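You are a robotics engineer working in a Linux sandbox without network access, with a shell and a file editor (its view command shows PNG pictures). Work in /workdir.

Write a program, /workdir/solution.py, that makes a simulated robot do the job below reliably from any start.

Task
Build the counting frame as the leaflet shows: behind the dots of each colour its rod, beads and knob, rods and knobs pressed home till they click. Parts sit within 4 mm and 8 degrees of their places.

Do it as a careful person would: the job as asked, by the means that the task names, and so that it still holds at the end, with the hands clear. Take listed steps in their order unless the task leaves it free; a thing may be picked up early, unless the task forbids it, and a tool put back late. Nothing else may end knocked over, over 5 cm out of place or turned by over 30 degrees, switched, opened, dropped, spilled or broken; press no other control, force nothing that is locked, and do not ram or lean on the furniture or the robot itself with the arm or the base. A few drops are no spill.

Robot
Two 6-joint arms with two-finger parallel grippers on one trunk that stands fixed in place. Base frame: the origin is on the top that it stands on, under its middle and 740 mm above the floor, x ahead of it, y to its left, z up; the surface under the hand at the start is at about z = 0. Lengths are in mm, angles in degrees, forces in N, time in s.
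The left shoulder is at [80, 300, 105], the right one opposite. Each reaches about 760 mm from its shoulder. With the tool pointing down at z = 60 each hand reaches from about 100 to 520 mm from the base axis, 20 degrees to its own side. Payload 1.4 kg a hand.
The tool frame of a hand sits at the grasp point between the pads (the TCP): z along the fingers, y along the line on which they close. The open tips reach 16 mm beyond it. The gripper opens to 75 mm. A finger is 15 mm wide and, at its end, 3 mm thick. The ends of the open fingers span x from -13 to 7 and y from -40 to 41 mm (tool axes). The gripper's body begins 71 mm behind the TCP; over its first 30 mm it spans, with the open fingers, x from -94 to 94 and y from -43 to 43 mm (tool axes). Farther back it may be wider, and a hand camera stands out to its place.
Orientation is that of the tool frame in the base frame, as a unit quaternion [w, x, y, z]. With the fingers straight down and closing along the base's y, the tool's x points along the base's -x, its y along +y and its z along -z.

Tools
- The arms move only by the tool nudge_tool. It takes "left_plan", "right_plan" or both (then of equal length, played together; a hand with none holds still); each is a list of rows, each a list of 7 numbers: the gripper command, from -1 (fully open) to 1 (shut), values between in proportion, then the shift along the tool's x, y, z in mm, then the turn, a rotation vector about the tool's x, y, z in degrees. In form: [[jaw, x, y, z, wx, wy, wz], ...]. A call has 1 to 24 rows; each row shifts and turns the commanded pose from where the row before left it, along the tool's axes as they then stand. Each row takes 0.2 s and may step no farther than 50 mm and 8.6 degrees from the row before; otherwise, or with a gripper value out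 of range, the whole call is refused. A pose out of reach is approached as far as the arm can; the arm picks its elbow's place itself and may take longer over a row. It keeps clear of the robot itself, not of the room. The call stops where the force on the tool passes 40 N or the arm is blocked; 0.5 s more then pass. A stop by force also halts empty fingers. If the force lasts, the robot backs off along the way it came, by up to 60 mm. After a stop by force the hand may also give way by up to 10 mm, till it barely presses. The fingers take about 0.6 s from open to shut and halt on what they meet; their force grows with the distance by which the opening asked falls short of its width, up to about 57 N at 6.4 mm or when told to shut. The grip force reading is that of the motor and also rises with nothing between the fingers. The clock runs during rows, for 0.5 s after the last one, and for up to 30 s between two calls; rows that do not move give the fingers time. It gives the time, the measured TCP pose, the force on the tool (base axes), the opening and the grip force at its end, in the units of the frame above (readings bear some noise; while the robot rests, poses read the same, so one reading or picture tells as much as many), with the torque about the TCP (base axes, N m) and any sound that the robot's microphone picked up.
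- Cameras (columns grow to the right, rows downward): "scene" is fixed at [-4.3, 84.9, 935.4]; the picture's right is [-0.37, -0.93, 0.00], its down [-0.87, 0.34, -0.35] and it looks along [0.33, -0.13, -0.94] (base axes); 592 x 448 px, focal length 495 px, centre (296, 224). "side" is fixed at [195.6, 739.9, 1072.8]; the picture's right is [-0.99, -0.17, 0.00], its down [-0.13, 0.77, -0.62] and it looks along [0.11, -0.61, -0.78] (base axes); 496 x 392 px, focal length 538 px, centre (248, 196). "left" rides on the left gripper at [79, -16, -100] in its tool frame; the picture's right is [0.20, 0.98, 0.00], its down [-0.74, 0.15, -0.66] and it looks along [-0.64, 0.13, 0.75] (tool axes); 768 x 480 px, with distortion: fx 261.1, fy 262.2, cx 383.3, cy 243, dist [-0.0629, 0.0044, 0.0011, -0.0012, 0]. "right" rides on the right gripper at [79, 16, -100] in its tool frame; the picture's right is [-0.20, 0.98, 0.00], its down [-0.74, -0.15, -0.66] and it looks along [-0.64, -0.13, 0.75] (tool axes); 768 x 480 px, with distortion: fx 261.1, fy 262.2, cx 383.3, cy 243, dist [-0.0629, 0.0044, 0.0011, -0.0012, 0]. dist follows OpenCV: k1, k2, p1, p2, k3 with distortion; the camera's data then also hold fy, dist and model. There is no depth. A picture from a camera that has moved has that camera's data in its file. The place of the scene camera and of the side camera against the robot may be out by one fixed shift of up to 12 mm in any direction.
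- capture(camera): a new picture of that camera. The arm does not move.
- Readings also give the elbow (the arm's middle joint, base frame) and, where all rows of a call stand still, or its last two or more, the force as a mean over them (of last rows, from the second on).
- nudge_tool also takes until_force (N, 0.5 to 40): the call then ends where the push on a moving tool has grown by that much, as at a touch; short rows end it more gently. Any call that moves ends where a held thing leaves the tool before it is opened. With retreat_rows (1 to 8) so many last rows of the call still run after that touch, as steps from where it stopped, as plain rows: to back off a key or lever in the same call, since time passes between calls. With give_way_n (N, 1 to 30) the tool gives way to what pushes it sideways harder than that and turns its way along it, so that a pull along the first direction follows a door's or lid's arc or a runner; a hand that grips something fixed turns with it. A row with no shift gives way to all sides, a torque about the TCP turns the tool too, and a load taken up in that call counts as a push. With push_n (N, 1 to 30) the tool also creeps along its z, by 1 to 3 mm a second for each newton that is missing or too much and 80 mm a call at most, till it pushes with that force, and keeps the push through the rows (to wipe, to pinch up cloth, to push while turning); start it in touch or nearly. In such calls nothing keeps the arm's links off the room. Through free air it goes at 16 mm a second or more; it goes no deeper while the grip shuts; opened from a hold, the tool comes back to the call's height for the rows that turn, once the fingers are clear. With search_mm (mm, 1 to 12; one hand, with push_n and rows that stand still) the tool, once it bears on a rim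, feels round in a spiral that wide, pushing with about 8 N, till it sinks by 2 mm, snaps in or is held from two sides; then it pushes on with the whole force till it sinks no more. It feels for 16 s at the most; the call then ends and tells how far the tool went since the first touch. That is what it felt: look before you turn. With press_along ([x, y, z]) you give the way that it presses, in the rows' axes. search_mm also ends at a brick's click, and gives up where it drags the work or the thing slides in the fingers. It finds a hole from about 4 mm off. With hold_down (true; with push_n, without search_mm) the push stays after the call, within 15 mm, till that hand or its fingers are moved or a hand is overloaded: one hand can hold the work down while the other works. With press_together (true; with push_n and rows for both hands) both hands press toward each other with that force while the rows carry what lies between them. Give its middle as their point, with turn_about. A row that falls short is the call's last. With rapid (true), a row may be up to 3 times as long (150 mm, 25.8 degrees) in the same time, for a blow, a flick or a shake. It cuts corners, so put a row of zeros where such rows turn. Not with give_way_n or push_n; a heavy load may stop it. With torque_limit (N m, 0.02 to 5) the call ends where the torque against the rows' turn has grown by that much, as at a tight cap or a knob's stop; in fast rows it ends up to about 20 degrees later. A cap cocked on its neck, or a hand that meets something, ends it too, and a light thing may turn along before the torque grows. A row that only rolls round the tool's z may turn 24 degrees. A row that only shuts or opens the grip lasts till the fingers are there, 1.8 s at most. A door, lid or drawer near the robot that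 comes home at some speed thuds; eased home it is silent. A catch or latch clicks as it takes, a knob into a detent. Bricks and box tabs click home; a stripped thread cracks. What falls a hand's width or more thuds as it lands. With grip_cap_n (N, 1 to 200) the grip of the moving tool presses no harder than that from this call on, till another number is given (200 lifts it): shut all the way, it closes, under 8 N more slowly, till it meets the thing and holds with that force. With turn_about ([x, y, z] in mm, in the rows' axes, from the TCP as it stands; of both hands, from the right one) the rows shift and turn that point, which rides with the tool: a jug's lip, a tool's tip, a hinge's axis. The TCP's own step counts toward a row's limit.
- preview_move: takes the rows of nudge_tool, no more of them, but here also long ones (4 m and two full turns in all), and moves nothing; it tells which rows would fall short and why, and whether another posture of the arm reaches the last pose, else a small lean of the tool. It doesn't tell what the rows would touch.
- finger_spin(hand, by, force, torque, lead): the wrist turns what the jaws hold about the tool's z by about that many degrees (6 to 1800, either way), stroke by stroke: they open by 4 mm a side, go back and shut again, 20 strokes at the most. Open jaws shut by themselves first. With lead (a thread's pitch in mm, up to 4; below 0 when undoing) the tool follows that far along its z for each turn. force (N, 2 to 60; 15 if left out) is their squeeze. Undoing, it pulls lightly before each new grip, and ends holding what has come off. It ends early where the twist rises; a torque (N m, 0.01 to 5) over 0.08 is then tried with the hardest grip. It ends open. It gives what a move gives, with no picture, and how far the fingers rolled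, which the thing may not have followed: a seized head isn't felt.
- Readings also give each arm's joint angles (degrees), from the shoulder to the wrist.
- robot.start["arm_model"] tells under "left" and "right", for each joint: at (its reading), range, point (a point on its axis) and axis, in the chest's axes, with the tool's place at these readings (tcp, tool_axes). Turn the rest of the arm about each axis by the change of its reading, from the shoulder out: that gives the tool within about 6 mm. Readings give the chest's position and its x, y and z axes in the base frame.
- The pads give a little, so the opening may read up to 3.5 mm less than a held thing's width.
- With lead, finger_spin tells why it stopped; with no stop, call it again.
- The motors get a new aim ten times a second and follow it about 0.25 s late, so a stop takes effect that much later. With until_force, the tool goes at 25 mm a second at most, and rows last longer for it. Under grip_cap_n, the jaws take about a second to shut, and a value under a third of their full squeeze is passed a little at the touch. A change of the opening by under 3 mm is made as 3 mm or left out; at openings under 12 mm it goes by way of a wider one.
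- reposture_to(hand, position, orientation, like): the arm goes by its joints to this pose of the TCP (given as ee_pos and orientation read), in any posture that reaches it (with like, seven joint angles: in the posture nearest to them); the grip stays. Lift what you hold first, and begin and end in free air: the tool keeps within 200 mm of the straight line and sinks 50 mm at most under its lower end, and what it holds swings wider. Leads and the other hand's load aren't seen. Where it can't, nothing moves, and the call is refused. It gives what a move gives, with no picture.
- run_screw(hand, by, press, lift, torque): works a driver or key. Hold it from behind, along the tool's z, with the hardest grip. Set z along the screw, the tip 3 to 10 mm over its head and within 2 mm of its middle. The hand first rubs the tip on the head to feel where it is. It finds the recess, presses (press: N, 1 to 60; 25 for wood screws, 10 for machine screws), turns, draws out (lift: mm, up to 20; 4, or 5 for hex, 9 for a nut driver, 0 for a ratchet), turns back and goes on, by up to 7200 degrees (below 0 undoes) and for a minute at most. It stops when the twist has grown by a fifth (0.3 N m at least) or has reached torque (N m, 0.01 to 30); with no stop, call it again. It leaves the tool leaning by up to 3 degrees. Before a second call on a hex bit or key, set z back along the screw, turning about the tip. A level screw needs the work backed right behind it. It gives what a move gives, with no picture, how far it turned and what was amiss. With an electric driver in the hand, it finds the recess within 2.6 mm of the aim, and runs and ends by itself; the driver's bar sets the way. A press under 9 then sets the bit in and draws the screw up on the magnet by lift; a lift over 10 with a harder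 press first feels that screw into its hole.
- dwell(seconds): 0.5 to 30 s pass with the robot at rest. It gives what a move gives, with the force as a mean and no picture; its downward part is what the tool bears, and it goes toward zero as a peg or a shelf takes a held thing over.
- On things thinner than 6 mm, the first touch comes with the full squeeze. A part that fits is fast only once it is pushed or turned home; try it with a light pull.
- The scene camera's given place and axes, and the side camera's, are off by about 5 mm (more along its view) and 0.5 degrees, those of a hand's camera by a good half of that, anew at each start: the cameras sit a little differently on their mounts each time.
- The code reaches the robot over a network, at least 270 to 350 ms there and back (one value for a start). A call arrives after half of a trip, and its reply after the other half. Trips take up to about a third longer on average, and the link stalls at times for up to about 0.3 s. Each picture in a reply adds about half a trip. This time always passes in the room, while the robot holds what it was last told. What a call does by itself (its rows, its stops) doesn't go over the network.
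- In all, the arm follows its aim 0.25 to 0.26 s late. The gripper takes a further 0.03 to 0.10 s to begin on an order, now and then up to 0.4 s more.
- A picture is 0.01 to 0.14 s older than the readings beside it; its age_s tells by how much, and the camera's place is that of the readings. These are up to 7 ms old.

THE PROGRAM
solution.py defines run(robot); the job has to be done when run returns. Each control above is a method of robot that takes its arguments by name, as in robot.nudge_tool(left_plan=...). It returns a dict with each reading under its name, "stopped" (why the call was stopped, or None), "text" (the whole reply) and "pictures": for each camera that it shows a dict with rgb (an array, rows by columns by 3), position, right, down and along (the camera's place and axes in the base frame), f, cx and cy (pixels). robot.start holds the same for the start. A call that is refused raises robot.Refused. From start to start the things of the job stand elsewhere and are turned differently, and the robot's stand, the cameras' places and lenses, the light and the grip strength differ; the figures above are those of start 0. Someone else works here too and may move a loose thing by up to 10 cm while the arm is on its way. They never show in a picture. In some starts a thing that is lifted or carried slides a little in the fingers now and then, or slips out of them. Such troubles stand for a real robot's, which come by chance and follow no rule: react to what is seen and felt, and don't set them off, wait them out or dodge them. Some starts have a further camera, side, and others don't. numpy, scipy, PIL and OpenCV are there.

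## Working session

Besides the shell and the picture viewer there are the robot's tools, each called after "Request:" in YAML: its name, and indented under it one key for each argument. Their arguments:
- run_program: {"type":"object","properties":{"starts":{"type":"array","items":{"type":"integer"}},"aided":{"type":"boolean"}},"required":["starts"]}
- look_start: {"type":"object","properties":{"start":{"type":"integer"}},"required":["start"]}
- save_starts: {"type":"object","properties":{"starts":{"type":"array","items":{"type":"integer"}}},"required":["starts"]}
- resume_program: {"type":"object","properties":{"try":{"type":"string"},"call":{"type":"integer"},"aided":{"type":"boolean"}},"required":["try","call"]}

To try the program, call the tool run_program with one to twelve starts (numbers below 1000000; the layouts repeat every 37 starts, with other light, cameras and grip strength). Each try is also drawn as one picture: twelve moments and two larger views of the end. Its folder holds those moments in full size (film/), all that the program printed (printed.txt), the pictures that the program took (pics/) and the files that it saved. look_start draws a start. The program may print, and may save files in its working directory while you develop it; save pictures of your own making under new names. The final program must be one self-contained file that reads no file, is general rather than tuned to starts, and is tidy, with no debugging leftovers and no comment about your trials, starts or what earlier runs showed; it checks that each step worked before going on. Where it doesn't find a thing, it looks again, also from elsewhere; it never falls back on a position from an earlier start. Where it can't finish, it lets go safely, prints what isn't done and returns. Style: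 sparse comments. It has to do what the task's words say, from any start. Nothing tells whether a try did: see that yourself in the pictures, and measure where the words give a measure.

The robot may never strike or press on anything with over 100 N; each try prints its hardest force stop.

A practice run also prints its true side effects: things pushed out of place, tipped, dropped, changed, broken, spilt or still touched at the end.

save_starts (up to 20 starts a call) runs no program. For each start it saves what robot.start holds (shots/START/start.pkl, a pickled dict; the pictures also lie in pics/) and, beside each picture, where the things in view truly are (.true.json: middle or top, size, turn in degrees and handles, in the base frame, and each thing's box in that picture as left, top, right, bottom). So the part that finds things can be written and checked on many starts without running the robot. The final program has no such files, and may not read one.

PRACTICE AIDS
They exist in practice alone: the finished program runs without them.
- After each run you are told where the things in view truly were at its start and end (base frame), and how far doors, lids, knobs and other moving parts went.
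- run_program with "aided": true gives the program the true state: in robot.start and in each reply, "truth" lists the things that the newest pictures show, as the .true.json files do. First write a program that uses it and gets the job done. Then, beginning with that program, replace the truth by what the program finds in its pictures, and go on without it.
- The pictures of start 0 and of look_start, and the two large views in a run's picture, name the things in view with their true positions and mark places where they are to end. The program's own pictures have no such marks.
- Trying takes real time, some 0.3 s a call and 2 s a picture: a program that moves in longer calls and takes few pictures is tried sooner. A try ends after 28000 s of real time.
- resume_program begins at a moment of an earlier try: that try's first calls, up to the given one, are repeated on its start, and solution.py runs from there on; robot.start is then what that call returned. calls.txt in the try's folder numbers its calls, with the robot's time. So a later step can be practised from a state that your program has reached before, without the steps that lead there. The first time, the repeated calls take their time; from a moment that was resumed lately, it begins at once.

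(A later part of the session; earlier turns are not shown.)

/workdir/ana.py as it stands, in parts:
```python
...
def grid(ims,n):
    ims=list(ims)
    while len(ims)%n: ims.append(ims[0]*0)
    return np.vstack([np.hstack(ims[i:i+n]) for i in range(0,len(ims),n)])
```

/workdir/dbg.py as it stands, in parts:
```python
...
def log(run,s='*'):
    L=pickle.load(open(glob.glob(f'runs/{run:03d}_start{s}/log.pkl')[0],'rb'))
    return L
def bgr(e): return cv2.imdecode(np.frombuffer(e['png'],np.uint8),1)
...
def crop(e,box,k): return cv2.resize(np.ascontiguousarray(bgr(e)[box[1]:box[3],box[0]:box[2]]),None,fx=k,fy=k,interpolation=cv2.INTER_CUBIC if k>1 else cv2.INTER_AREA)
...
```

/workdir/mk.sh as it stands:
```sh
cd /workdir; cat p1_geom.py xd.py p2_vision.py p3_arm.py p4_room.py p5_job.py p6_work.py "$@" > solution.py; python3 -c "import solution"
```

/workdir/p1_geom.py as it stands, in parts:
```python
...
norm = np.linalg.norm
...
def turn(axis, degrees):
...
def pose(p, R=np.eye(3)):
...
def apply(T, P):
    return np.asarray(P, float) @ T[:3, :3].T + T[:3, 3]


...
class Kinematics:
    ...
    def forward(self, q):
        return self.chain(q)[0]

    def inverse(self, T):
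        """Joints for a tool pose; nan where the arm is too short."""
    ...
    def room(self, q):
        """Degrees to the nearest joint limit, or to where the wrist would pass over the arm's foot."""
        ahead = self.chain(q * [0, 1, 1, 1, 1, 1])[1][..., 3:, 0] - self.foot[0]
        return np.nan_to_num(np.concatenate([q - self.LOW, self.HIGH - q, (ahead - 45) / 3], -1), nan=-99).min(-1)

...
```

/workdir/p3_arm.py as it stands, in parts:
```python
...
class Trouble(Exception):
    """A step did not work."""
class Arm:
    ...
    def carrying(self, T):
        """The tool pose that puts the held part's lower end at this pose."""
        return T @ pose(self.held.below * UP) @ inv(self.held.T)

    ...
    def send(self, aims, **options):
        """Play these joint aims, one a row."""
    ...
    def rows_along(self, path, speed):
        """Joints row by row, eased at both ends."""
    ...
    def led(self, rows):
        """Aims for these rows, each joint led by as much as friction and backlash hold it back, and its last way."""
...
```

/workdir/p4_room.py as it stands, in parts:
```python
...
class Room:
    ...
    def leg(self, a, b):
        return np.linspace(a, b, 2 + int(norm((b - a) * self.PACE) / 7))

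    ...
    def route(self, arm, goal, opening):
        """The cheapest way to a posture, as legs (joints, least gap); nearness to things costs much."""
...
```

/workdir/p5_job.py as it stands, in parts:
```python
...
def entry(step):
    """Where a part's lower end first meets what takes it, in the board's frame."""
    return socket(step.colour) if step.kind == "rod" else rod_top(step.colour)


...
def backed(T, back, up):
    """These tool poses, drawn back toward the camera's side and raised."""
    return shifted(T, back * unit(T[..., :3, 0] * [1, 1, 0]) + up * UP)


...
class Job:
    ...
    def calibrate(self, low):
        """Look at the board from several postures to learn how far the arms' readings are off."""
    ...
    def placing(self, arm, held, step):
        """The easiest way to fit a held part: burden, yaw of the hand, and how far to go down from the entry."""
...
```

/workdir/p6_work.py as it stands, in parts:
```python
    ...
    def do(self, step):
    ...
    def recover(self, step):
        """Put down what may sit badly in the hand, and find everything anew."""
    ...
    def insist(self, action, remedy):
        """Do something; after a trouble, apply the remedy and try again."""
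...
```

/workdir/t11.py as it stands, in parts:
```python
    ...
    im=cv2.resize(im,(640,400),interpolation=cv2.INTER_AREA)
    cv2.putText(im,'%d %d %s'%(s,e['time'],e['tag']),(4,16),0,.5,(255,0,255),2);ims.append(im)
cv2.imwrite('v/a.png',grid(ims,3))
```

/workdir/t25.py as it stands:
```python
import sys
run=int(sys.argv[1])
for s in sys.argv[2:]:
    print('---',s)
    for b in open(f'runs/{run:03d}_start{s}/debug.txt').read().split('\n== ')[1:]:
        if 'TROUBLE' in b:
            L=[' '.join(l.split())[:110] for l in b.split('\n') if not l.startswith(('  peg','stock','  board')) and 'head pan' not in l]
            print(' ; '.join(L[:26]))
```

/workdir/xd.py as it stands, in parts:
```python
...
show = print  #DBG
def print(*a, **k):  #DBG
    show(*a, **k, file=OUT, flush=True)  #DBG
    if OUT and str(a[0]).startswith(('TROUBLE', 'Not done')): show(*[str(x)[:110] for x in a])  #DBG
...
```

```bash
cd /workdir && python3 t25.py 35 27 28 26 | cut -c1-900; python3 t25.py 36 16 | cut -c1-900; grep -c "TROUBLE" runs/03[568]_start*/debug.txt | tr '\n' ' '; grep -h "TROUBLE" runs/03[568]_start*/debug.txt | sed 's/[0-9.]* [0-9]*$//' | sed -E 's/(red|blue|green|yellow) //' | cut -c1-100 | sort | uniq -c | sort -rn
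```

```text
--- 27
red knob right burden 0 tilt 5 1230.7 [ 341. -428.8 19.6] ; !! 1234.2 ['stopped in row 6 (right hand): the held thing left the tool; the commanded pose is now the measure ; TROUBLE the right arm was stopped: stopped in row 6 (right hand): the held thing left the tool; the commanded  ; Trying again: the right arm was stopped: stopped in row 6 (right hand): the held thing left the tool; the comm
--- 28
red knob right burden 1 tilt 5 1230.1 [ 269.2 -484.9 19.6] ; !! 1234.2 ['stopped in row 8 (right hand): the held thing left the tool; the commanded pose is now the measure ; TROUBLE the right arm was stopped: stopped in row 8 (right hand): the held thing left the tool; the commanded  ; Trying again: the right arm was stopped: stopped in row 8 (right hand): the held thing left the tool; the comm
--- 26
blue bead right burden 8 tilt 20 1085.0 [193.5 177.4 22. ] ; seen [-2.7 1.7 2. ] 0.95 1.0 ; seen [-0.9 -1.1 0.1] 0.92 1.0 ; seen [0.2 0.2 0.4] 0.87 0.9 ; miss [ 1.3 -0.9 3.2] ; seen [-0.3 -0.5 -0.6] 0.84 0.83 ; miss [ 1. -2.1 -0.7] ; seen [0.4 0.3 0.8] 0.87 0.87 ; miss [ 0.5 -0.9 -0.7] ; shut [-0.5 -1. 4.3] p [187.1 176.1 29.8] F [-0.3, 1.8, 0.6] w 39.9 g 1.0 ; held [-1.3 -0. 2.1] 1.2510461488549746e-05 ; !! 1130.5 ['heard: thud', 'stopped in row 11 (right hand): the held thing left the tool; the commanded pose is ; TROUBLE the right arm was stopped: stopped in row 11 (right hand): the held thing left the tool; the commanded ; Trying again: the right arm was stopped: stopped in row 11 (right hand): the held thing left the tool; the com ; painted blue bead 0.0 ; painted blue bead 0.17 ; painted blue bead 0.21 ; painted blue bead 0.26
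--- 16
TEST yellow rod ; seen [-0.9 2.9 -0.3] 0.89 1.0 [-3.3 0.3] ; seen [ 2.3 1.6 -0.2] 0.88 0.99 [-5.8 0.4] ; miss [ 0.4 -0.8 0.8] ; shut [12.7 -2.3 50.3] p [ 379.1 -243.3 60.5] F [-3.4, -0.4, 0.1] w 10.9 g 53.4 ; held [ 4.3 -0.3 0.3] 4.465000654397163 ; back [ 0.8 0.2 -1.7] ; back [ 4.9 0.7 -0.6] ; back [ 6.1 -1.1 -0.9] ; back [ 4.8 4. -0.8] ; back [ 4.7 1.4 -0.7] ; back [ 2.2 -1. -0.9] ; back [ 2.3 2.3 -0.4] ; back [ 6.5 -1. -0.7] ; back [ 6.2 4. -0.6] ; back [ 0.6 0.7 -1.5] ; back [ 9.8 0.3 -0.9] ; back [ 2.2 -0.2 -0.9] ; back [-0.9 6.4 0.4] ; back [ 8.5 1. -1. ] ; back [ 6.8 6.4 -0.8] ; TROUBLE no free spot for the yellow rod 673.9 35 ; Trying again: no free spot for the yellow rod ; fit burden 1 yaw 80 [ 49.6 -13.8 116.5 68.7 4.8 29.7] ; hover [-1.4 0.7 0. ] ; hover [ 0.3 -0.6 -2. ]
green bead right burden 10 tilt 25 1157.2 [ 184. -369.5 22. ] ; seen [-1.6 2.7 2.4] 0.98 1.0 ; seen [-0.6 1.2 -0.3] 0.98 1.0 ; seen [-0.9 1.5 -0.3] 0.98 0.88 ; miss [ 1.8 -1.6 0.3] ; seen [-0. -0. -0.1] 0.95 0.93 ; miss [ 0.4 -0.2 0. ] ; shut [-0.7 -0.3 5. ] p [ 182.4 -360.6 27.4] F [-0.4, -1.8, 2.0] w 40.6 g 1.8 ; !! 1192.3 ['stopped in row 11 (right hand): the held thing left the tool; the commanded pose is now the measur ; TROUBLE the right arm was stopped: stopped in row 11 (right hand): the held thing left the tool; the commanded ; Trying again: the right arm was stopped: stopped in row 11 (right hand): the held thing left the tool; the com ; painted green bead 0.0 ; painted green bead 0.44 ; painted green bead 0.53 ; painted green bead 0.39
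runs/035_start25/debug.txt:5 runs/035_start26/debug.txt:1 runs/035_start27/debug.txt:1 runs/035_start28/debug.txt:1 runs/035_start30/debug.txt:0 runs/035_start31/debug.txt:0 runs/035_start32/debug.txt:0 runs/035_start33/debug.txt:0 runs/036_start10/debug.txt:8 runs/036_start12/debug.txt:2 runs/036_start14/debug.txt:1 runs/036_start16/debug.txt:2 runs/036_start19/debug.txt:1 runs/036_start20/debug.txt:1 runs/036_start25/debug.txt:3 runs/036_start9/debug.txt:3 runs/038_start10/debug.txt:0 runs/038_start12/debug.txt:2 runs/038_start13/debug.txt:3 runs/038_start24/debug.txt:2 runs/038_start3/debug.txt:2 runs/038_start34/debug.txt:1      12 TROUBLE no free spot for the rod 
      5 TROUBLE no room to fit the rod 
      4 TROUBLE the bead is not where it was 
      3 TROUBLE the bead does not go on its rod 
      3 TROUBLE no free spot for the bead 
      2 TROUBLE the rod is not where it was 
      2 TROUBLE the right arm was stopped: stopped in row 11 (right hand): the held thing left the tool; the
      2 TROUBLE no room to approach 
      1 TROUBLE the right arm was stopped: stopped in row 8 (right hand): the held thing left the tool; the 
      1 TROUBLE the right arm was stopped: stopped in row 6 (right hand): the held thing left the tool; the 
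      1 TROUBLE the left arm was stopped: stopped in row 6 (left hand): the held thing left the tool; the co
      1 TROUBLE the left arm fell short 
      1 TROUBLE the knob is not where it was 
      1 TROUBLE the bead is not on its rod 
```

```bash
cd /workdir && cat > xs.py <<'EOF'


_fit = Job.fit
RNG = np.random.default_rng()
def fit(self, arm, step):
    k = self.steps.index(step)
    if k in (4, 7, 10, 12) and not getattr(step, 'tested', 0):
        step.tested = 1
        burden, yaw, depth = self.placing(arm, arm.held, step)
        E = pose(apply(self.room.board, entry(step)), turn(2, yaw))
        goal = arm.kin.inverse(backed(arm.carrying(E), 30, 26))
        path, here = [], arm.joints
        for q, gap in self.room.route(arm, goal, arm.width):
            path += list(self.room.leg(here, q)[1:]); here = q
        aims, _ = arm.led(arm.rows_along(np.array(path), 24))
        P = arm.kin.forward(aims)[:, :3, 3]
        way = np.r_[0, np.cumsum(norm(np.diff(P, axis=0), axis=1))]
        n = int(np.searchsorted(way, RNG.uniform(0.1, 0.9) * way[-1]))
        if n > 8: arm.send(aims[:n - 8])
        real = arm.robot
        class Dropper:
            Refused = real.Refused
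            def nudge_tool(self, **k):
                rows = k[arm.side + '_plan']
                for r in rows[min(n, 8):]: r[0] = -0.5
                return real.nudge_tool(**k)
        arm.robot = Dropper()
        print('DROP', step.name, P[n]); show('DROP', step.name, P[n])
        try: arm.send(aims[max(n - 8, 0):n + 6])
        finally: arm.robot = real; arm.opening = 56
        raise Trouble('dropped on purpose')
    return _fit(self, arm, step)
Job.fit = fit
_steps = leaflet_steps
_build = Job.build
def build(self):
    self.insist(self.fold_arms, lambda: None)
    self.insist(self.find_site, lambda: None)
    self.insist(self.survey, self.find_board)
    self.insist(lambda: self.calibrate(True), self.find_board)
    for step in self.steps[:13]:
        self.insist(lambda: self.do(step), lambda: self.recover(step))
Job.build = build
EOF
sh mk.sh xs.py
```

```text
(no output)
```

Request:
run_program:
  starts: [0,4,7,15,21,30]
  aided: true

```text
start 0: the program ran to its end; ended at 1104 s after 410 calls; force stops 0; side effects: none; picture: runs/042_start0/film.png
truly, at the start (base frame, mm): counting frame base middle [341.0, -7.0, 18.0], turned -156.0 degrees; red dough bead middle [396.0, 277.0, 22.0], turned 92.0 degrees; yellow dough bead middle [270.0, -212.0, 22.0], turned 137.0 degrees; yellow dough bead middle [249.0, 270.0, 22.0], turned -80.0 degrees; green dough bead middle [323.0, 271.0, 22.0], turned -174.0 degrees; green dough bead middle [471.0, 277.0, 22.0], turned -33.0 degrees; green dough bead middle [274.0, -290.0, 22.0], turned 106.0 degrees; blue dough bead middle [248.0, 187.0, 22.0], turned -127.0 degrees; blue dough bead middle [326.0, 188.0, 22.0], turned 14.0 degrees; blue dough bead middle [470.0,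 196.0, 22.0], turned 155.0 degrees; blue dough bead middle [397.0, 194.0, 22.0], turned -64.0 degrees; red rod middle [483.0, -276.0, 43.0], turned -90.0 degrees; red knob middle [346.0, -292.0, 20.0], turned -90.0 degrees; yellow rod middle [483.0, -180.0, 60.0], turned -90.0 degrees; yellow knob middle [413.0, -212.0, 20.0], turned -90.0 degrees; green rod middle [483.0, -324.0, 77.0], turned -90.0 degrees
truly, at the end (base frame, mm): counting frame base middle [341.0, -7.0, 18.0], turned -156.0 degrees; red dough bead middle [440.0, 29.0, 53.0], turned 94.0 degrees; yellow dough bead middle [375.0, 0.0, 53.0], turned 167.0 degrees; yellow dough bead middle [375.0, 1.0, 87.0], turned -100.0 degrees; green dough bead middle [323.0, 271.0, 22.0], turned -174.0 degrees; green dough bead middle [471.0, 277.0, 22.0], turned -33.0 degrees; green dough bead middle [313.0, -129.0, 17.0], turned 147.0 degrees; blue dough bead middle [248.0, 187.0, 22.0], turned -127.0 degrees; blue dough bead middle [326.0, 188.0, 22.0], turned 14.0 degrees; blue dough bead middle [483.0, 199.0, 22.0], turned 154.0 degrees; blue dough bead middle [396.0, 194.0, 22.0], turned -66.0 degrees; red rod middle [440.0, 29.0, 52.0], turned 10.0 degrees; red knob middle [346.0, -292.0, 20.0], turned -90.0 degrees; yellow rod middle [376.0, 1.0, 69.0], turned -99.0 degrees; yellow knob middle [413.0, -212.0, 20.0], turned -90.0 degrees; green rod middle [311.0, -27.0, 86.0], turned -40.0 degrees
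DROP red bead [424.3 161.8 123.6]
TROUBLE dropped on purpose 638.9 51
TROUBLE the red bead does not go on its rod 781.6 72
DROP green bead [ 306.9 -100.4  184.9]
, in <lambda>
    self.insist(lambda: self.do(step), lambda: self.recover(step))
                        ~~~~~~~^^^^^^
  File "solution.py", line 1738, in do
    return self.fit(arm, step)
           ~~~~~~~~^^^^^^^^^^^
  File "solution.py", line 1846, in fit
    try: arm.send(aims[max(n - 8, 0):n + 6])
         ~~~~~~~~^^^^^^^^^^^^^^^^^^^^^^^^^^^
  File "solution.py", line 825, in send
    self.take_readings(self.robot.nudge_tool(**{self.side + "_plan": rows.tolist()}, **options))
    ~~~~~~~~~~~~~~~~~~^^^^^^^^^^^^^^^^^^^^^^^^^^^^^^^^^^^^^^^^^^^^^^^^^^^^^^^^^^^^^^^^^^^^^^^^^^
  File "solution.py", line 744, in take_readings
    if extra(reply) and 'pictures' in reply and reply is not self.robot.start: print('   !!', reply['time_s'], extra(reply))  #DBG
                                                             ^^^^^^^^^^^^^^^^
AttributeError: 'Dropper' object has no attribute 'start'

Not done: green bead, green bead, green bead, blue bead, blue bead, blue bead, blue bead, red knob, yellow kno

start 4: the program ran to its end; ended at 1413 s after 550 calls; force stops 0; side effects: none; picture: runs/042_start4/film.png
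truly, at the start (base frame, mm): counting frame base middle [365.0, -227.0, 18.0], turned -175.0 degrees; red dough bead middle [376.0, 59.0, 22.0], turned 99.0 degrees; yellow dough bead middle [232.0, -420.0, 22.0], turned 134.0 degrees; yellow dough bead middle [232.0, 34.0, 22.0], turned -73.0 degrees; green dough bead middle [305.0, 43.0, 22.0], turned -167.0 degrees; green dough bead middle [451.0, 68.0, 22.0], turned -26.0 degrees; green dough bead middle [231.0, -499.0, 22.0], turned 103.0 degrees; blue dough bead middle [241.0, -48.0, 22.0], turned -120.0 degrees; blue dough bead middle [318.0, -39.0, 22.0], turned 21.0 degrees; blue dough bead middle [460.0, -13.0, 22.0], turned 162.0 degrees; blue dough bead middle [387.0, -24.0, 22.0], turned -57.0 degrees; red rod middle [440.0, -497.0, 43.0], turned -93.0 degrees; red knob middle [303.0, -505.0, 20.0], turned -93.0 degrees; yellow rod middle [446.0, -401.0, 60.0], turned -93.0 degrees; yellow knob middle [374.0, -429.0, 20.0], turned -93.0 degrees; green rod middle [438.0, -545.0, 77.0], turned -93.0 degrees
truly, at the end (base frame, mm): counting frame base middle [365.0, -227.0, 18.0], turned -175.0 degrees; red dough bead middle [471.0, -225.0, 53.0], turned -153.0 degrees; yellow dough bead middle [401.0, -231.0, 53.0], turned 123.0 degrees; yellow dough bead middle [400.0, -231.0, 87.0], turned -49.0 degrees; green dough bead middle [324.0, -185.0, 53.0], turned 137.0 degrees; green dough bead middle [454.0, 73.0, 22.0], turned -35.0 degrees; green dough bead middle [231.0, -499.0, 22.0], turned 103.0 degrees; blue dough bead middle [243.0, -18.0, 22.0], turned -121.0 degrees; blue dough bead middle [318.0, -39.0, 22.0], turned 21.0 degrees; blue dough bead middle [466.0, -17.0, 22.0], turned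 162.0 degrees; blue dough bead middle [382.0, -28.0, 22.0], turned -51.0 degrees; red rod middle [470.0, -225.0, 52.0], turned -72.0 degrees; red knob middle [303.0, -505.0, 20.0], turned -93.0 degrees; yellow rod middle [400.0, -231.0, 69.0], turned -87.0 degrees; yellow knob middle [374.0, -429.0, 20.0], turned -93.0 degrees; green rod middle [330.0, -237.0, 86.0], turned 66.0 degrees
DROP red bead [412.  -21.8 133.1]
TROUBLE dropped on purpose 664.0 57
TROUBLE the red bead does not go on its rod 848.8 81
TROUBLE the red bead does not go on its rod 981.0 98
TROUBLE the right arm was stopped: stopped in row 9 (right hand): the held thing left the tool; the commanded pose is  1220.7 132
DROP green bead [ 313.8 -197.8  185.6]
, in <lambda>
    self.insist(lambda: self.do(step), lambda: self.recover(step))
                        ~~~~~~~^^^^^^
  File "solution.py", line 1738, in do
    return self.fit(arm, step)
           ~~~~~~~~^^^^^^^^^^^
  File "solution.py", line 1846, in fit
    try: arm.send(aims[max(n - 8, 0):n + 6])
         ~~~~~~~~^^^^^^^^^^^^^^^^^^^^^^^^^^^
  File "solution.py", line 825, in send
    self.take_readings(self.robot.nudge_tool(**{self.side + "_plan": rows.tolist()}, **options))
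    ~~~~~~~~~~~~~~~~~~^^^^^^^^^^^^^^^^^^^^^^^^^^^^^^^^^^^^^^^^^^^^^^^^^^^^^^^^^^^^^^^^^^^^^^^^^^
  File "solution.py", line 744, in take_readings
    if extra(reply) and 'pictures' in reply and reply is not self.robot.start: print('   !!', reply['time_s'], extra(reply))  #DBG
                                                             ^^^^^^^^^^^^^^^^
AttributeError: 'Dropper' object has no attribute 'start'

Not done: green bead, green bead, green bead, blue bead, blue bead, blue bead, blue bead, red knob, yellow kno

start 7: the program ran to its end; ended at 690 s after 235 calls; force stops 0; side effects: none; picture: runs/042_start7/film.png
truly, at the start (base frame, mm): counting frame base middle [251.0, -28.0, 18.0], turned 38.0 degrees; red dough bead middle [396.0, 293.0, 22.0], turned 92.0 degrees; yellow dough bead middle [228.0, -251.0, 22.0], turned 139.0 degrees; yellow dough bead middle [250.0, 287.0, 22.0], turned -80.0 degrees; green dough bead middle [324.0, 287.0, 22.0], turned -174.0 degrees; green dough bead middle [471.0, 293.0, 22.0], turned -33.0 degrees; green dough bead middle [235.0, -329.0, 22.0], turned 108.0 degrees; blue dough bead middle [248.0, 204.0, 22.0], turned -127.0 degrees; blue dough bead middle [327.0, 204.0, 22.0], turned 14.0 degrees; blue dough bead middle [471.0, 212.0, 22.0], turned 155.0 degrees; blue dough bead middle [397.0, 211.0, 22.0], turned -64.0 degrees; red rod middle [443.0, -306.0, 43.0], turned -88.0 degrees; red knob middle [307.0, -328.0, 20.0], turned -88.0 degrees; yellow rod middle [439.0, -210.0, 60.0], turned -88.0 degrees; yellow knob middle [370.0, -245.0, 20.0], turned -88.0 degrees; green rod middle [445.0, -354.0, 77.0], turned -88.0 degrees
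truly, at the end (base frame, mm): counting frame base middle [251.0, -28.0, 18.0], turned 38.0 degrees; red dough bead middle [356.0, 125.0, 21.0], turned 17.0 degrees; yellow dough bead middle [227.0, -251.0, 22.0], turned 139.0 degrees; yellow dough bead middle [250.0, 287.0, 22.0], turned -80.0 degrees; green dough bead middle [324.0, 287.0, 22.0], turned -174.0 degrees; green dough bead middle [471.0, 294.0, 22.0], turned -33.0 degrees; green dough bead middle [235.0, -329.0, 22.0], turned 108.0 degrees; blue dough bead middle [248.0, 204.0, 22.0], turned -127.0 degrees; blue dough bead middle [327.0, 204.0, 22.0], turned 14.0 degrees; blue dough bead middle [471.0, 212.0, 22.0], turned 155.0 degrees; blue dough bead middle [397.0, 211.0, 22.0], turned -64.0 degrees; red rod middle [165.0, -88.0, 52.0], turned -46.0 degrees; red knob middle [306.0, -327.0, 20.0], turned -88.0 degrees; yellow rod middle [219.0, -45.0, 69.0], turned -138.0 degrees; yellow knob middle [370.0, -245.0, 20.0], turned -88.0 degrees; green rod middle [274.0, -1.0, 86.0], turned -39.0 degrees
DROP red bead [408.5  48.4 257.5]
, in <lambda>
    self.insist(lambda: self.do(step), lambda: self.recover(step))
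                        ~~~~~~~^^^^^^
  File "solution.py", line 1738, in do
    return self.fit(arm, step)
           ~~~~~~~~^^^^^^^^^^^
  File "solution.py", line 1846, in fit
    try: arm.send(aims[max(n - 8, 0):n + 6])
         ~~~~~~~~^^^^^^^^^^^^^^^^^^^^^^^^^^^
  File "solution.py", line 825, in send
    self.take_readings(self.robot.nudge_tool(**{self.side + "_plan": rows.tolist()}, **options))
    ~~~~~~~~~~~~~~~~~~^^^^^^^^^^^^^^^^^^^^^^^^^^^^^^^^^^^^^^^^^^^^^^^^^^^^^^^^^^^^^^^^^^^^^^^^^^
  File "solution.py", line 744, in take_readings
    if extra(reply) and 'pictures' in reply and reply is not self.robot.start: print('   !!', reply['time_s'], extra(reply))  #DBG
                                                             ^^^^^^^^^^^^^^^^
AttributeError: 'Dropper' object has no attribute 'start'

Not done: red bead, yellow bead, yellow bead, green bead, green bead, green bead, blue bead, blue bead, blue b

start 15: the program ran to its end; ended at 1100 s after 388 calls; force stops 0; side effects: none; picture: runs/042_start15/film.png
truly, at the start (base frame, mm): counting frame base middle [244.0, -105.0, 18.0], turned -172.0 degrees; red dough bead middle [390.0, 172.0, 22.0], turned 87.0 degrees; yellow dough bead middle [249.0, -266.0, 22.0], turned 135.0 degrees; yellow dough bead middle [244.0, 178.0, 22.0], turned -85.0 degrees; green dough bead middle [317.0, 172.0, 22.0], turned -179.0 degrees; green dough bead middle [465.0, 165.0, 22.0], turned -38.0 degrees; green dough bead middle [250.0, -345.0, 22.0], turned 104.0 degrees; blue dough bead middle [235.0, 95.0, 22.0], turned -132.0 degrees; blue dough bead middle [313.0, 89.0, 22.0], turned 9.0 degrees; blue dough bead middle [457.0, 84.0, 22.0], turned 150.0 degrees; blue dough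 bead middle [384.0, 89.0, 22.0], turned -69.0 degrees; red rod middle [459.0, -338.0, 43.0], turned -92.0 degrees; red knob middle [322.0, -349.0, 20.0], turned -92.0 degrees; yellow rod middle [463.0, -242.0, 60.0], turned -92.0 degrees; yellow knob middle [392.0, -271.0, 20.0], turned -92.0 degrees; green rod middle [457.0, -386.0, 77.0], turned -92.0 degrees
truly, at the end (base frame, mm): counting frame base middle [244.0, -105.0, 18.0], turned -172.0 degrees; red dough bead middle [348.0, -99.0, 53.0], turned -86.0 degrees; yellow dough bead middle [280.0, -108.0, 53.0], turned -175.0 degrees; yellow dough bead middle [279.0, -107.0, 87.0], turned -104.0 degrees; green dough bead middle [317.0, 172.0, 22.0], turned -179.0 degrees; green dough bead middle [465.0, 165.0, 22.0], turned -38.0 degrees; green dough bead middle [307.0, -261.0, 22.0], turned -30.0 degrees; blue dough bead middle [235.0, 95.0, 22.0], turned -132.0 degrees; blue dough bead middle [313.0, 89.0, 22.0], turned 9.0 degrees; blue dough bead middle [457.0, 84.0, 22.0], turned 150.0 degrees; blue dough bead middle [384.0, 89.0, 22.0], turned -69.0 degrees; red rod middle [349.0, -98.0, 52.0], turned -56.0 degrees; red knob middle [322.0, -348.0, 20.0], turned -92.0 degrees; yellow rod middle [279.0, -108.0, 69.0], turned -62.0 degrees; yellow knob middle [392.0, -271.0, 20.0], turned -92.0 degrees; green rod middle [210.0, -117.0, 86.0], turned 39.0 degrees
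TROUBLE no free way for the right arm 416.3 18
DROP red bead [359.5 -10.6 122.3]
TROUBLE dropped on purpose 770.8 58
DROP green bead [ 238.8 -193.3  171.7]
, in <lambda>
    self.insist(lambda: self.do(step), lambda: self.recover(step))
                        ~~~~~~~^^^^^^
  File "solution.py", line 1738, in do
    return self.fit(arm, step)
           ~~~~~~~~^^^^^^^^^^^
  File "solution.py", line 1846, in fit
    try: arm.send(aims[max(n - 8, 0):n + 6])
         ~~~~~~~~^^^^^^^^^^^^^^^^^^^^^^^^^^^
  File "solution.py", line 825, in send
    self.take_readings(self.robot.nudge_tool(**{self.side + "_plan": rows.tolist()}, **options))
    ~~~~~~~~~~~~~~~~~~^^^^^^^^^^^^^^^^^^^^^^^^^^^^^^^^^^^^^^^^^^^^^^^^^^^^^^^^^^^^^^^^^^^^^^^^^^
  File "solution.py", line 744, in take_readings
    if extra(reply) and 'pictures' in reply and reply is not self.robot.start: print('   !!', reply['time_s'], extra(reply))  #DBG
                                                             ^^^^^^^^^^^^^^^^
AttributeError: 'Dropper' object has no attribute 'start'

Not done: green bead, green bead, green bead, blue bead, blue bead, blue bead, blue bead, red knob, yellow kno

start 21: the program ran to its end; ended at 1417 s after 539 calls; force stops 0; side effects: none; picture: runs/042_start21/film.png
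truly, at the start (base frame, mm): counting frame base middle [252.0, -271.0, 18.0], turned -91.0 degrees; red dough bead middle [307.0, 44.0, 22.0], turned 90.0 degrees; yellow dough bead middle [152.0, -522.0, 22.0], turned 133.0 degrees; yellow dough bead middle [160.0, 43.0, 22.0], turned -82.0 degrees; green dough bead middle [234.0, 41.0, 22.0], turned -176.0 degrees; green dough bead middle [382.0, 41.0, 22.0], turned -35.0 degrees; green dough bead middle [151.0, -601.0, 22.0], turned 102.0 degrees; blue dough bead middle [156.0, -39.0, 22.0], turned -129.0 degrees; blue dough bead middle [234.0, -42.0, 22.0], turned 12.0 degrees; blue dough bead middle [378.0, -40.0, 22.0], turned 153.0 degrees; blue dough bead middle [305.0, -39.0, 22.0], turned -66.0 degrees; red rod middle [360.0, -601.0, 43.0], turned -94.0 degrees; red knob middle [222.0, -607.0, 20.0], turned -94.0 degrees; yellow rod middle [367.0, -505.0, 60.0], turned -94.0 degrees; yellow knob middle [295.0, -532.0, 20.0], turned -94.0 degrees; green rod middle [357.0, -649.0, 77.0], turned -94.0 degrees
truly, at the end (base frame, mm): counting frame base middle [251.0, -271.0, 18.0], turned -90.0 degrees; red dough bead middle [258.0, -166.0, 53.0], turned 11.0 degrees; yellow dough bead middle [257.0, -237.0, 53.0], turned -117.0 degrees; yellow dough bead middle [258.0, -237.0, 87.0], turned -121.0 degrees; green dough bead middle [256.0, -306.0, 121.0], turned 163.0 degrees; green dough bead middle [257.0, -306.0, 53.0], turned -144.0 degrees; green dough bead middle [259.0, -306.0, 87.0], turned 156.0 degrees; blue dough bead middle [156.0, -39.0, 22.0], turned -129.0 degrees; blue dough bead middle [420.0, -208.0, 23.0], turned 14.0 degrees; blue dough bead middle [378.0, -40.0, 22.0], turned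 153.0 degrees; blue dough bead middle [311.0, -29.0, 22.0], turned -74.0 degrees; red rod middle [258.0, -166.0, 52.0], turned -32.0 degrees; red knob middle [222.0, -608.0, 20.0], turned -94.0 degrees; yellow rod middle [258.0, -236.0, 69.0], turned -35.0 degrees; yellow knob middle [295.0, -532.0, 20.0], turned -94.0 degrees; green rod middle [257.0, -306.0, 86.0], turned -24.0 degrees
DROP red bead [ 275.6 -142.1  129. ]
TROUBLE dropped on purpose 750.8 57
DROP green bead [ 313.2 -205.1  200.7]
TROUBLE dropped on purpose 1070.0 105
DROP blue bead [ 318.9 -157.1  184.5]
, in <lambda>
    self.insist(lambda: self.do(step), lambda: self.recover(step))
                        ~~~~~~~^^^^^^
  File "solution.py", line 1738, in do
    return self.fit(arm, step)
           ~~~~~~~~^^^^^^^^^^^
  File "solution.py", line 1846, in fit
    try: arm.send(aims[max(n - 8, 0):n + 6])
         ~~~~~~~~^^^^^^^^^^^^^^^^^^^^^^^^^^^
  File "solution.py", line 825, in send
    self.take_readings(self.robot.nudge_tool(**{self.side + "_plan": rows.tolist()}, **options))
    ~~~~~~~~~~~~~~~~~~^^^^^^^^^^^^^^^^^^^^^^^^^^^^^^^^^^^^^^^^^^^^^^^^^^^^^^^^^^^^^^^^^^^^^^^^^^
  File "solution.py", line 744, in take_readings
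    if extra(reply) and 'pictures' in reply and reply is not self.robot.start: print('   !!', reply['time_s'], extra(reply))  #DBG
                                                             ^^^^^^^^^^^^^^^^
AttributeError: 'Dropper' object has no attribute 'start'

Not done: blue bead, blue bead, blue bead, blue bead, red knob, yellow knob, green knob, blue knob

start 30: the program ran to its end; ended at 1004 s after 369 calls; force stops 0; side effects: none; picture: runs/042_start30/film.png
truly, at the start (base frame, mm): counting frame base middle [252.0, -143.0, 18.0], turned -91.0 degrees; red dough bead middle [315.0, 166.0, 22.0], turned 91.0 degrees; yellow dough bead middle [220.0, -374.0, 22.0], turned 138.0 degrees; yellow dough bead middle [168.0, 162.0, 22.0], turned -81.0 degrees; green dough bead middle [242.0, 161.0, 22.0], turned -175.0 degrees; green dough bead middle [390.0, 164.0, 22.0], turned -34.0 degrees; green dough bead middle [226.0, -452.0, 22.0], turned 107.0 degrees; blue dough bead middle [165.0, 79.0, 22.0], turned -128.0 degrees; blue dough bead middle [244.0, 78.0, 22.0], turned 13.0 degrees; blue dough bead middle [388.0, 83.0, 22.0], turned 154.0 degrees; blue dough bead middle [314.0, 83.0, 22.0], turned -65.0 degrees; red rod middle [434.0, -432.0, 43.0], turned -89.0 degrees; red knob middle [297.0, -452.0, 20.0], turned -89.0 degrees; yellow rod middle [432.0, -336.0, 60.0], turned -89.0 degrees; yellow knob middle [362.0, -370.0, 20.0], turned -89.0 degrees; green rod middle [435.0, -480.0, 77.0], turned -89.0 degrees
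truly, at the end (base frame, mm): counting frame base middle [252.0, -143.0, 18.0], turned -91.0 degrees; red dough bead middle [260.0, -37.0, 53.0], turned 41.0 degrees; yellow dough bead middle [259.0, -108.0, 53.0], turned 167.0 degrees; yellow dough bead middle [260.0, -107.0, 87.0], turned -42.0 degrees; green dough bead middle [265.0, 136.0, 22.0], turned -177.0 degrees; green dough bead middle [390.0, 164.0, 22.0], turned -34.0 degrees; green dough bead middle [226.0, -452.0, 22.0], turned 107.0 degrees; blue dough bead middle [165.0, 79.0, 22.0], turned -128.0 degrees; blue dough bead middle [244.0, 78.0, 22.0], turned 13.0 degrees; blue dough bead middle [388.0, 83.0, 22.0], turned 154.0 degrees; blue dough bead middle [314.0, 83.0, 22.0], turned -65.0 degrees; red rod middle [260.0, -38.0, 52.0], turned -11.0 degrees; red knob middle [297.0, -452.0, 20.0], turned -89.0 degrees; yellow rod middle [259.0, -108.0, 69.0], turned -29.0 degrees; yellow knob middle [362.0, -370.0, 20.0], turned -89.0 degrees; green rod middle [258.0, -178.0, 86.0], turned -30.0 degrees
DROP red bead [312.7 149.8 106. ]
TROUBLE dropped on purpose 675.4 50
DROP green bead [265.  110.7 145.9]
, in <lambda>
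    self.insist(lambda: self.do(step), lambda: self.recover(step))
                        ~~~~~~~^^^^^^
  File "solution.py", line 1738, in do
    return self.fit(arm, step)
           ~~~~~~~~^^^^^^^^^^^
  File "solution.py", line 1846, in fit
    try: arm.send(aims[max(n - 8, 0):n + 6])
         ~~~~~~~~^^^^^^^^^^^^^^^^^^^^^^^^^^^
  File "solution.py", line 825, in send
    self.take_readings(self.robot.nudge_tool(**{self.side + "_plan": rows.tolist()}, **options))
    ~~~~~~~~~~~~~~~~~~^^^^^^^^^^^^^^^^^^^^^^^^^^^^^^^^^^^^^^^^^^^^^^^^^^^^^^^^^^^^^^^^^^^^^^^^^^
  File "solution.py", line 744, in take_readings
    if extra(reply) and 'pictures' in reply and reply is not self.robot.start: print('   !!', reply['time_s'], extra(reply))  #DBG
                                                             ^^^^^^^^^^^^^^^^
AttributeError: 'Dropper' object has no attribute 'start'

Not done: green bead, green bead, green bead, blue bead, blue bead, blue bead, blue bead, red knob, yellow kno
```

```bash
cd /workdir && python3 t25.py 42 0 4 15 | cut -c1-1300; cat dbg.py
```

```text
--- 0
red bead left burden 3 tilt 20 602.8 [395. 285.6 22. ] ; seen [-3.2 -1.2 0. ] 1.0 1.0 ; seen [ 0.5 -0.1 -0.4] 1.0 1.0 ; seen [ 0.3 -0.6 0. ] 0.98 0.92 ; miss [-0.1 0. -0.1] ; cap 1.3 p [389.1 283.7 25.2] F [-0.5, 0.6, 2.4] w 40.4 g 1.8 ; shut [-1.1 0. 4.9] p [389.1 283.7 25.2] F [-0.5, 0.6, 2.4] w 40.4 g 1.8 ; held [-1.1 0.5 -0.5] 1.8658769939311675e-05 ; DROP red bead [424.3 161.8 123.6] ; TROUBLE dropped on purpose 638.9 51 ; Trying again: dropped on purpose ; painted red bead 0.0 ; painted red bead 0.4 ; painted red bead 0.34 ; painted red bead 0.0
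red bead left burden 24 tilt 15 722.9 [456.7 171.1 22. ] ; seen [-1.2 0.3 4.7] 0.97 1.0 ; seen [-0.1 1.5 1.8] 0.98 1.0 ; seen [0.2 0.8 0.1] 0.84 0.93 ; miss [0.2 0. 0.2] ; cap 1.3 p [455. 175.7 31.8] F [1.1, 0.6, 1.7] w 39.8 g 1.7 ; shut [-0.8 0. 5.2] p [455. 175.7 31.8] F [1.1, 0.6, 1.7] w 39.8 g 1.7 ; held [-0.3 0. -1.6] 1.4955317004457325e-05 ; fit burden 3 yaw -20 [-36. 27.2 67. 70.9 4. 15.3] ; hover [-2.4 -0.3 -2.4] ; hover [-0.9 0.3 2.6] ; thread [ 9.6 -1.1 4.4] ; TROUBLE the red bead does not go on its rod 781.6 72 ; Trying again: the red bead does not go on its rod
--- 4
red bead right burden 2 tilt 15 634.1 [372.3 59.9 22. ] ; seen [-4.3 -0.9 1.1] 1.0 1.0 ; seen [ 0.3 -0.2 -0.2] 1.0 1.0 ; seen [ 0.5 0.1 -0.3] 1.0 0.93 ; miss [-0.9 -0.1 -0.2] ; cap 1.3 p [366.1 59. 23.7] F [1.3, 2.1, 2.4] w 38.5 g 3.5 ; shut [-1.9 -0. 4.8] p [366.1 59. 23.7] F [1.3, 2.1, 2.4] w 38.5 g 3.5 ; held [-1. -0.4 -1.8] 2.153764288248359e-05 ; DROP red bead [412. -21.8 133.1] ; TROUBLE dropped on purpose 664.0 57 ; Trying again: dropped on purpose ; painted red bead 0.0 ; painted red bead 0.27 ; painted red bead 0.26 ; painted red bead 0.26
red bead right burden 1 tilt 15 762.1 [400.7 41.6 22. ] ; seen [-1. 3.1 1.5] 0.77 1.0 ; seen [-0.9 -1.2 2.4] 0.63 1.0 ; seen [-0.9 -1.4 1.7] 0.81 0.9 ; miss [ 1.3 0.1 -2.6] ; seen [0.3 0. 0.9] 0.85 0.88 ; miss [ 2.7 -0.5 -2.6] ; seen [-0.1 -0.5 -0.1] 0.84 0.93 ; miss [ 0.9 -0.7 1.9] ; cap 1.3 p [396.4 40.4 35. ] F [4.2, 4.0, 0.4] w 44.4 g 1.2 ; cap 1.3 p [396.4 40.2 35.1] F [4.0, 4.6, 0.0] w 43.8 g 1.3 ; cap 1.3 p [396.6 39.8 35.2] F [4.4, 5.5, 0.6] w 44.0 g 1.0 ; cap 1.3 p [396.4 39.5 35.1] F [3.9, 4.1, 0.4] w 44.0 g 1.4 ; cap 1.6 p [396.5 39.5 35.2] F [2.9, 1.9, 0.0] w 44.2 g 1.2 ; cap 1.6 p [396.5 39.4 35.2] F [4.7, 4.3, 0.6] w 44.4 g 1.4 ; cap 2.0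 p [396.5 39.4 35.4] F [2.1, 2.6, -0.4] w 38.7 g 2.5 ; shut [-0. -0.7 6.9] p [396.5 39.4 35.4] F [2.1, 2.6, -0.4] w 38.7 g 2.5 ; held [-0.2 -0.9 -0.5] 7.4437463802045835e-06 ; fit burden 0 yaw -10 [ 12. 20.6 77.1 67.9 -5.2 -21. ] ; hover [ 2.3 -1.1 -0.2] ; hover [-0.6 -0.3 0.8] ; thread [3.6 0.1 8. ] ; thread [12.1 1.3 4.1] ; TROUBLE the red bead does not go on its rod 848.8 81 ; Trying again: the red bead does not go on its rod
red bead right burden 3 tilt 20 929.0 [378.7 62.4 22. ] ; seen [-4.7 0.6 5.3] 0.92 1.0 ; seen [-0.9 -1.9 1. ] 0.87 1.0 ; seen [-0.4 -0.7 0.5] 0.76 0.92 ; miss [ 1.6 0.1 -0. ] ; !! 952.5 ['stopped in row 2 (right hand): the held thing left the tool; the commanded pose is now the measured ; cap 1.3 p [371.7 59.4 32.2] F [1.1, -0.1, 0.6] w 40.3 g 2.1 ; shut [0.6 0.1 5. ] p [371.7 59.4 32.2] F [1.1, -0.1, 0.6] w 40.3 g 2.1 ; held [-1. -0. -2.] 1.7633037179744742e-05 ; fit burden 1 yaw -10 [ 13. 15.5 85.4 60.5 -7.5 -21.9] ; hover [0.2 0.3 1.9] ; hover [ 1.2 -0.1 1.7] ; thread [12.7 2.3 2.2] ; TROUBLE the red bead does not go on its rod 981.0 98 ; Trying again: the red bead does not go on its rod
yellow bead right burden 16 tilt 15 1191.8 [224.7 35.2 22. ] ; seen [ 0.6 -0.2 0.4] 0.97 1.0 ; seen [-0.4 -1. 0.9] 0.98 1.0 ; seen [ 0.1 0. -0.1] 0.96 0.93 ; miss [-1.4 0. -0.2] ; cap 1.3 p [224.4 31.1 25.6] F [-0.1, -0.3, 1.3] w 38.7 g 2.5 ; shut [-2.4 0. 4.8] p [224.4 31.1 25.6] F [-0.1, -0.3, 1.3] w 38.7 g 2.5 ; held [ 0.5 -0.2 -2.5] 2.3914905810848263e-05 ; !! 1220.7 ['stopped in row 9 (right hand): the held thing left the tool; the commanded pose is now the measure ; TROUBLE the right arm was stopped: stopped in row 9 (right hand): the held thing left the tool; the commanded  ; Trying again: the right arm was stopped: stopped in row 9 (right hand): the held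 thing left the tool; the comm ; painted yellow bead 0.0 ; painted yellow bead 0.46 ; painted yellow bead 0.45 ; painted yellow bead 0.46
--- 15
green rod right burden 8 tilt 40 416.3 [ 462.2 -377.6 9. ] ; TROUBLE no free way for the right arm 416.3 18 ; Trying again: no free way for the right arm
red bead left burden 8 tilt 20 727.9 [376.6 182.5 22. ] ; seen [ 0.5 -1.8 -0.9] 0.98 1.0 ; seen [ 0.3 1.8 -0.5] 0.98 1.0 ; seen [ 0.1 -0.3 0.7] 0.96 0.92 ; miss [-0.6 0. -0.6] ; cap 1.3 p [376.3 179.3 22.6] F [-1.0, -0.2, 1.6] w 38.9 g 2.4 ; shut [-1.6 0. 4.4] p [376.3 179.3 22.6] F [-1.0, -0.2, 1.6] w 38.9 g 2.4 ; held [-0.9 -0.4 -1.4] 3.351904015028687e-05 ; DROP red bead [359.5 -10.6 122.3] ; TROUBLE dropped on purpose 770.8 58 ; Trying again: dropped on purpose ; painted red bead 0.0 ; painted red bead 0.24 ; painted red bead 0.23 ; painted red bead 0.18
exec(''.join(open(f).read() for f in ('p1_geom.py','xd.py','p2_vision.py','p3_arm.py','p4_room.py','p5_job.py','p6_work.py')))
from mont import load,S
from ana import grid
import glob,pickle
def log(run,s='*'):
    L=pickle.load(open(glob.glob(f'runs/{run:03d}_start{s}/log.pkl')[0],'rb'))
    return L
def bgr(e): return cv2.imdecode(np.frombuffer(e['png'],np.uint8),1)
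def view(e):
    T=e['T'];return View(dict(rgb=bgr(e)[...,::-1],f=e['focal'][0],fy=e['focal'][1],cx=e['middle'][0]+.5,cy=e['middle'][1]+.5,dist=e['dist'],right=T[:3,0],down=T[:3,1],along=T[:3,2],position=T[:3,3]))
def crop(e,box,k): return cv2.resize(np.ascontiguousarray(bgr(e)[box[1]:box[3],box[0]:box[2]]),None,fx=k,fy=k,interpolation=cv2.INTER_CUBIC if k>1 else cv2.INTER_AREA)
def draw(v,im,outline,T,col=(255,0,255),k=1,o=(0,0)):
    for kind,P,N in outline(apply(inv(T),v.T[:3,3])):
        if len(P):
          for u in (v.project(apply(T,P))-o+.5)*k-.5: cv2.circle(im,tuple(np.rint(u*8).astype(int).tolist()),8,col,-1,cv2.LINE_AA,3)
def sheet(L,box=None,k=.55,n=3,name='v/a.png'):
    ims=[]
    for e in L:
        im=crop(e,box,k) if box else cv2.resize(bgr(e),(int(768*k),int(480*k)),interpolation=cv2.INTER_AREA)
        cv2.putText(im,e['tag'],(4,16),0,.5,(255,0,255),2);ims.append(im)
    cv2.imwrite(name,grid(ims,n))
import json,os
def pics(run,s,cam=None):
    fs=sorted([f for f in glob.glob(f'runs/{run:03d}_start{s}/pics/*.json') if '/000_' not in f and 'true' not in f],key=lambda f:int(os.path.basename(f).split('_')[0]))
    return [f for f in fs if cam is None or any(c in os.path.basename(f) for c in cam)]
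def pic(f):
    j=json.load(open(f));j['rgb']=cv2.imread(f[:-4]+'png')[...,::-1];return j
class Mock:
    def __init__(s,n): s.start=pickle.load(open(f'shots/{n}/start.pkl','rb'))
def replay(arm,f,mount0):
    """view with the arm set to the readings of picture file f"""
    j=pic(f);v=View(j);arm.read=arm.kin.inverse(v.T@inv(mount0));arm.aim=arm.read.copy();arm.play=np.zeros(6)
    v.T=arm.kin.forward(arm.read+arm.bend(arm.read))@arm.lens()
    return v.hide([apply(v.T@inv(arm.lens()),P) for P in hand_hulls(arm.width)],3)
```

```bash
cd /workdir && cat > t55.py <<'EOF'
from dbg import *
ims=[]
for s,ts in ((0,(722,782)),(4,(762,849)),(4,(929,981))):
    L=[e for e in log(42,s) if ts[0]<=e['time']<=ts[1] and bgr(e).shape[1]==768]
    P=[e for e in L if e['tag'].startswith('part')];H=[e for e in L if e['tag'].startswith('held')]
    for e in (P[0],P[1],H[0],H[-1]):
        im=crop(e,(230,20,540,300),1.1);cv2.putText(im,'%d %d %s'%(s,e['time'],e['tag']),(4,16),0,.5,(255,0,255),2);ims.append(im)
cv2.imwrite('v/a.png',grid(ims,4))
EOF
python3 t55.py
```

```text
(no output)
```

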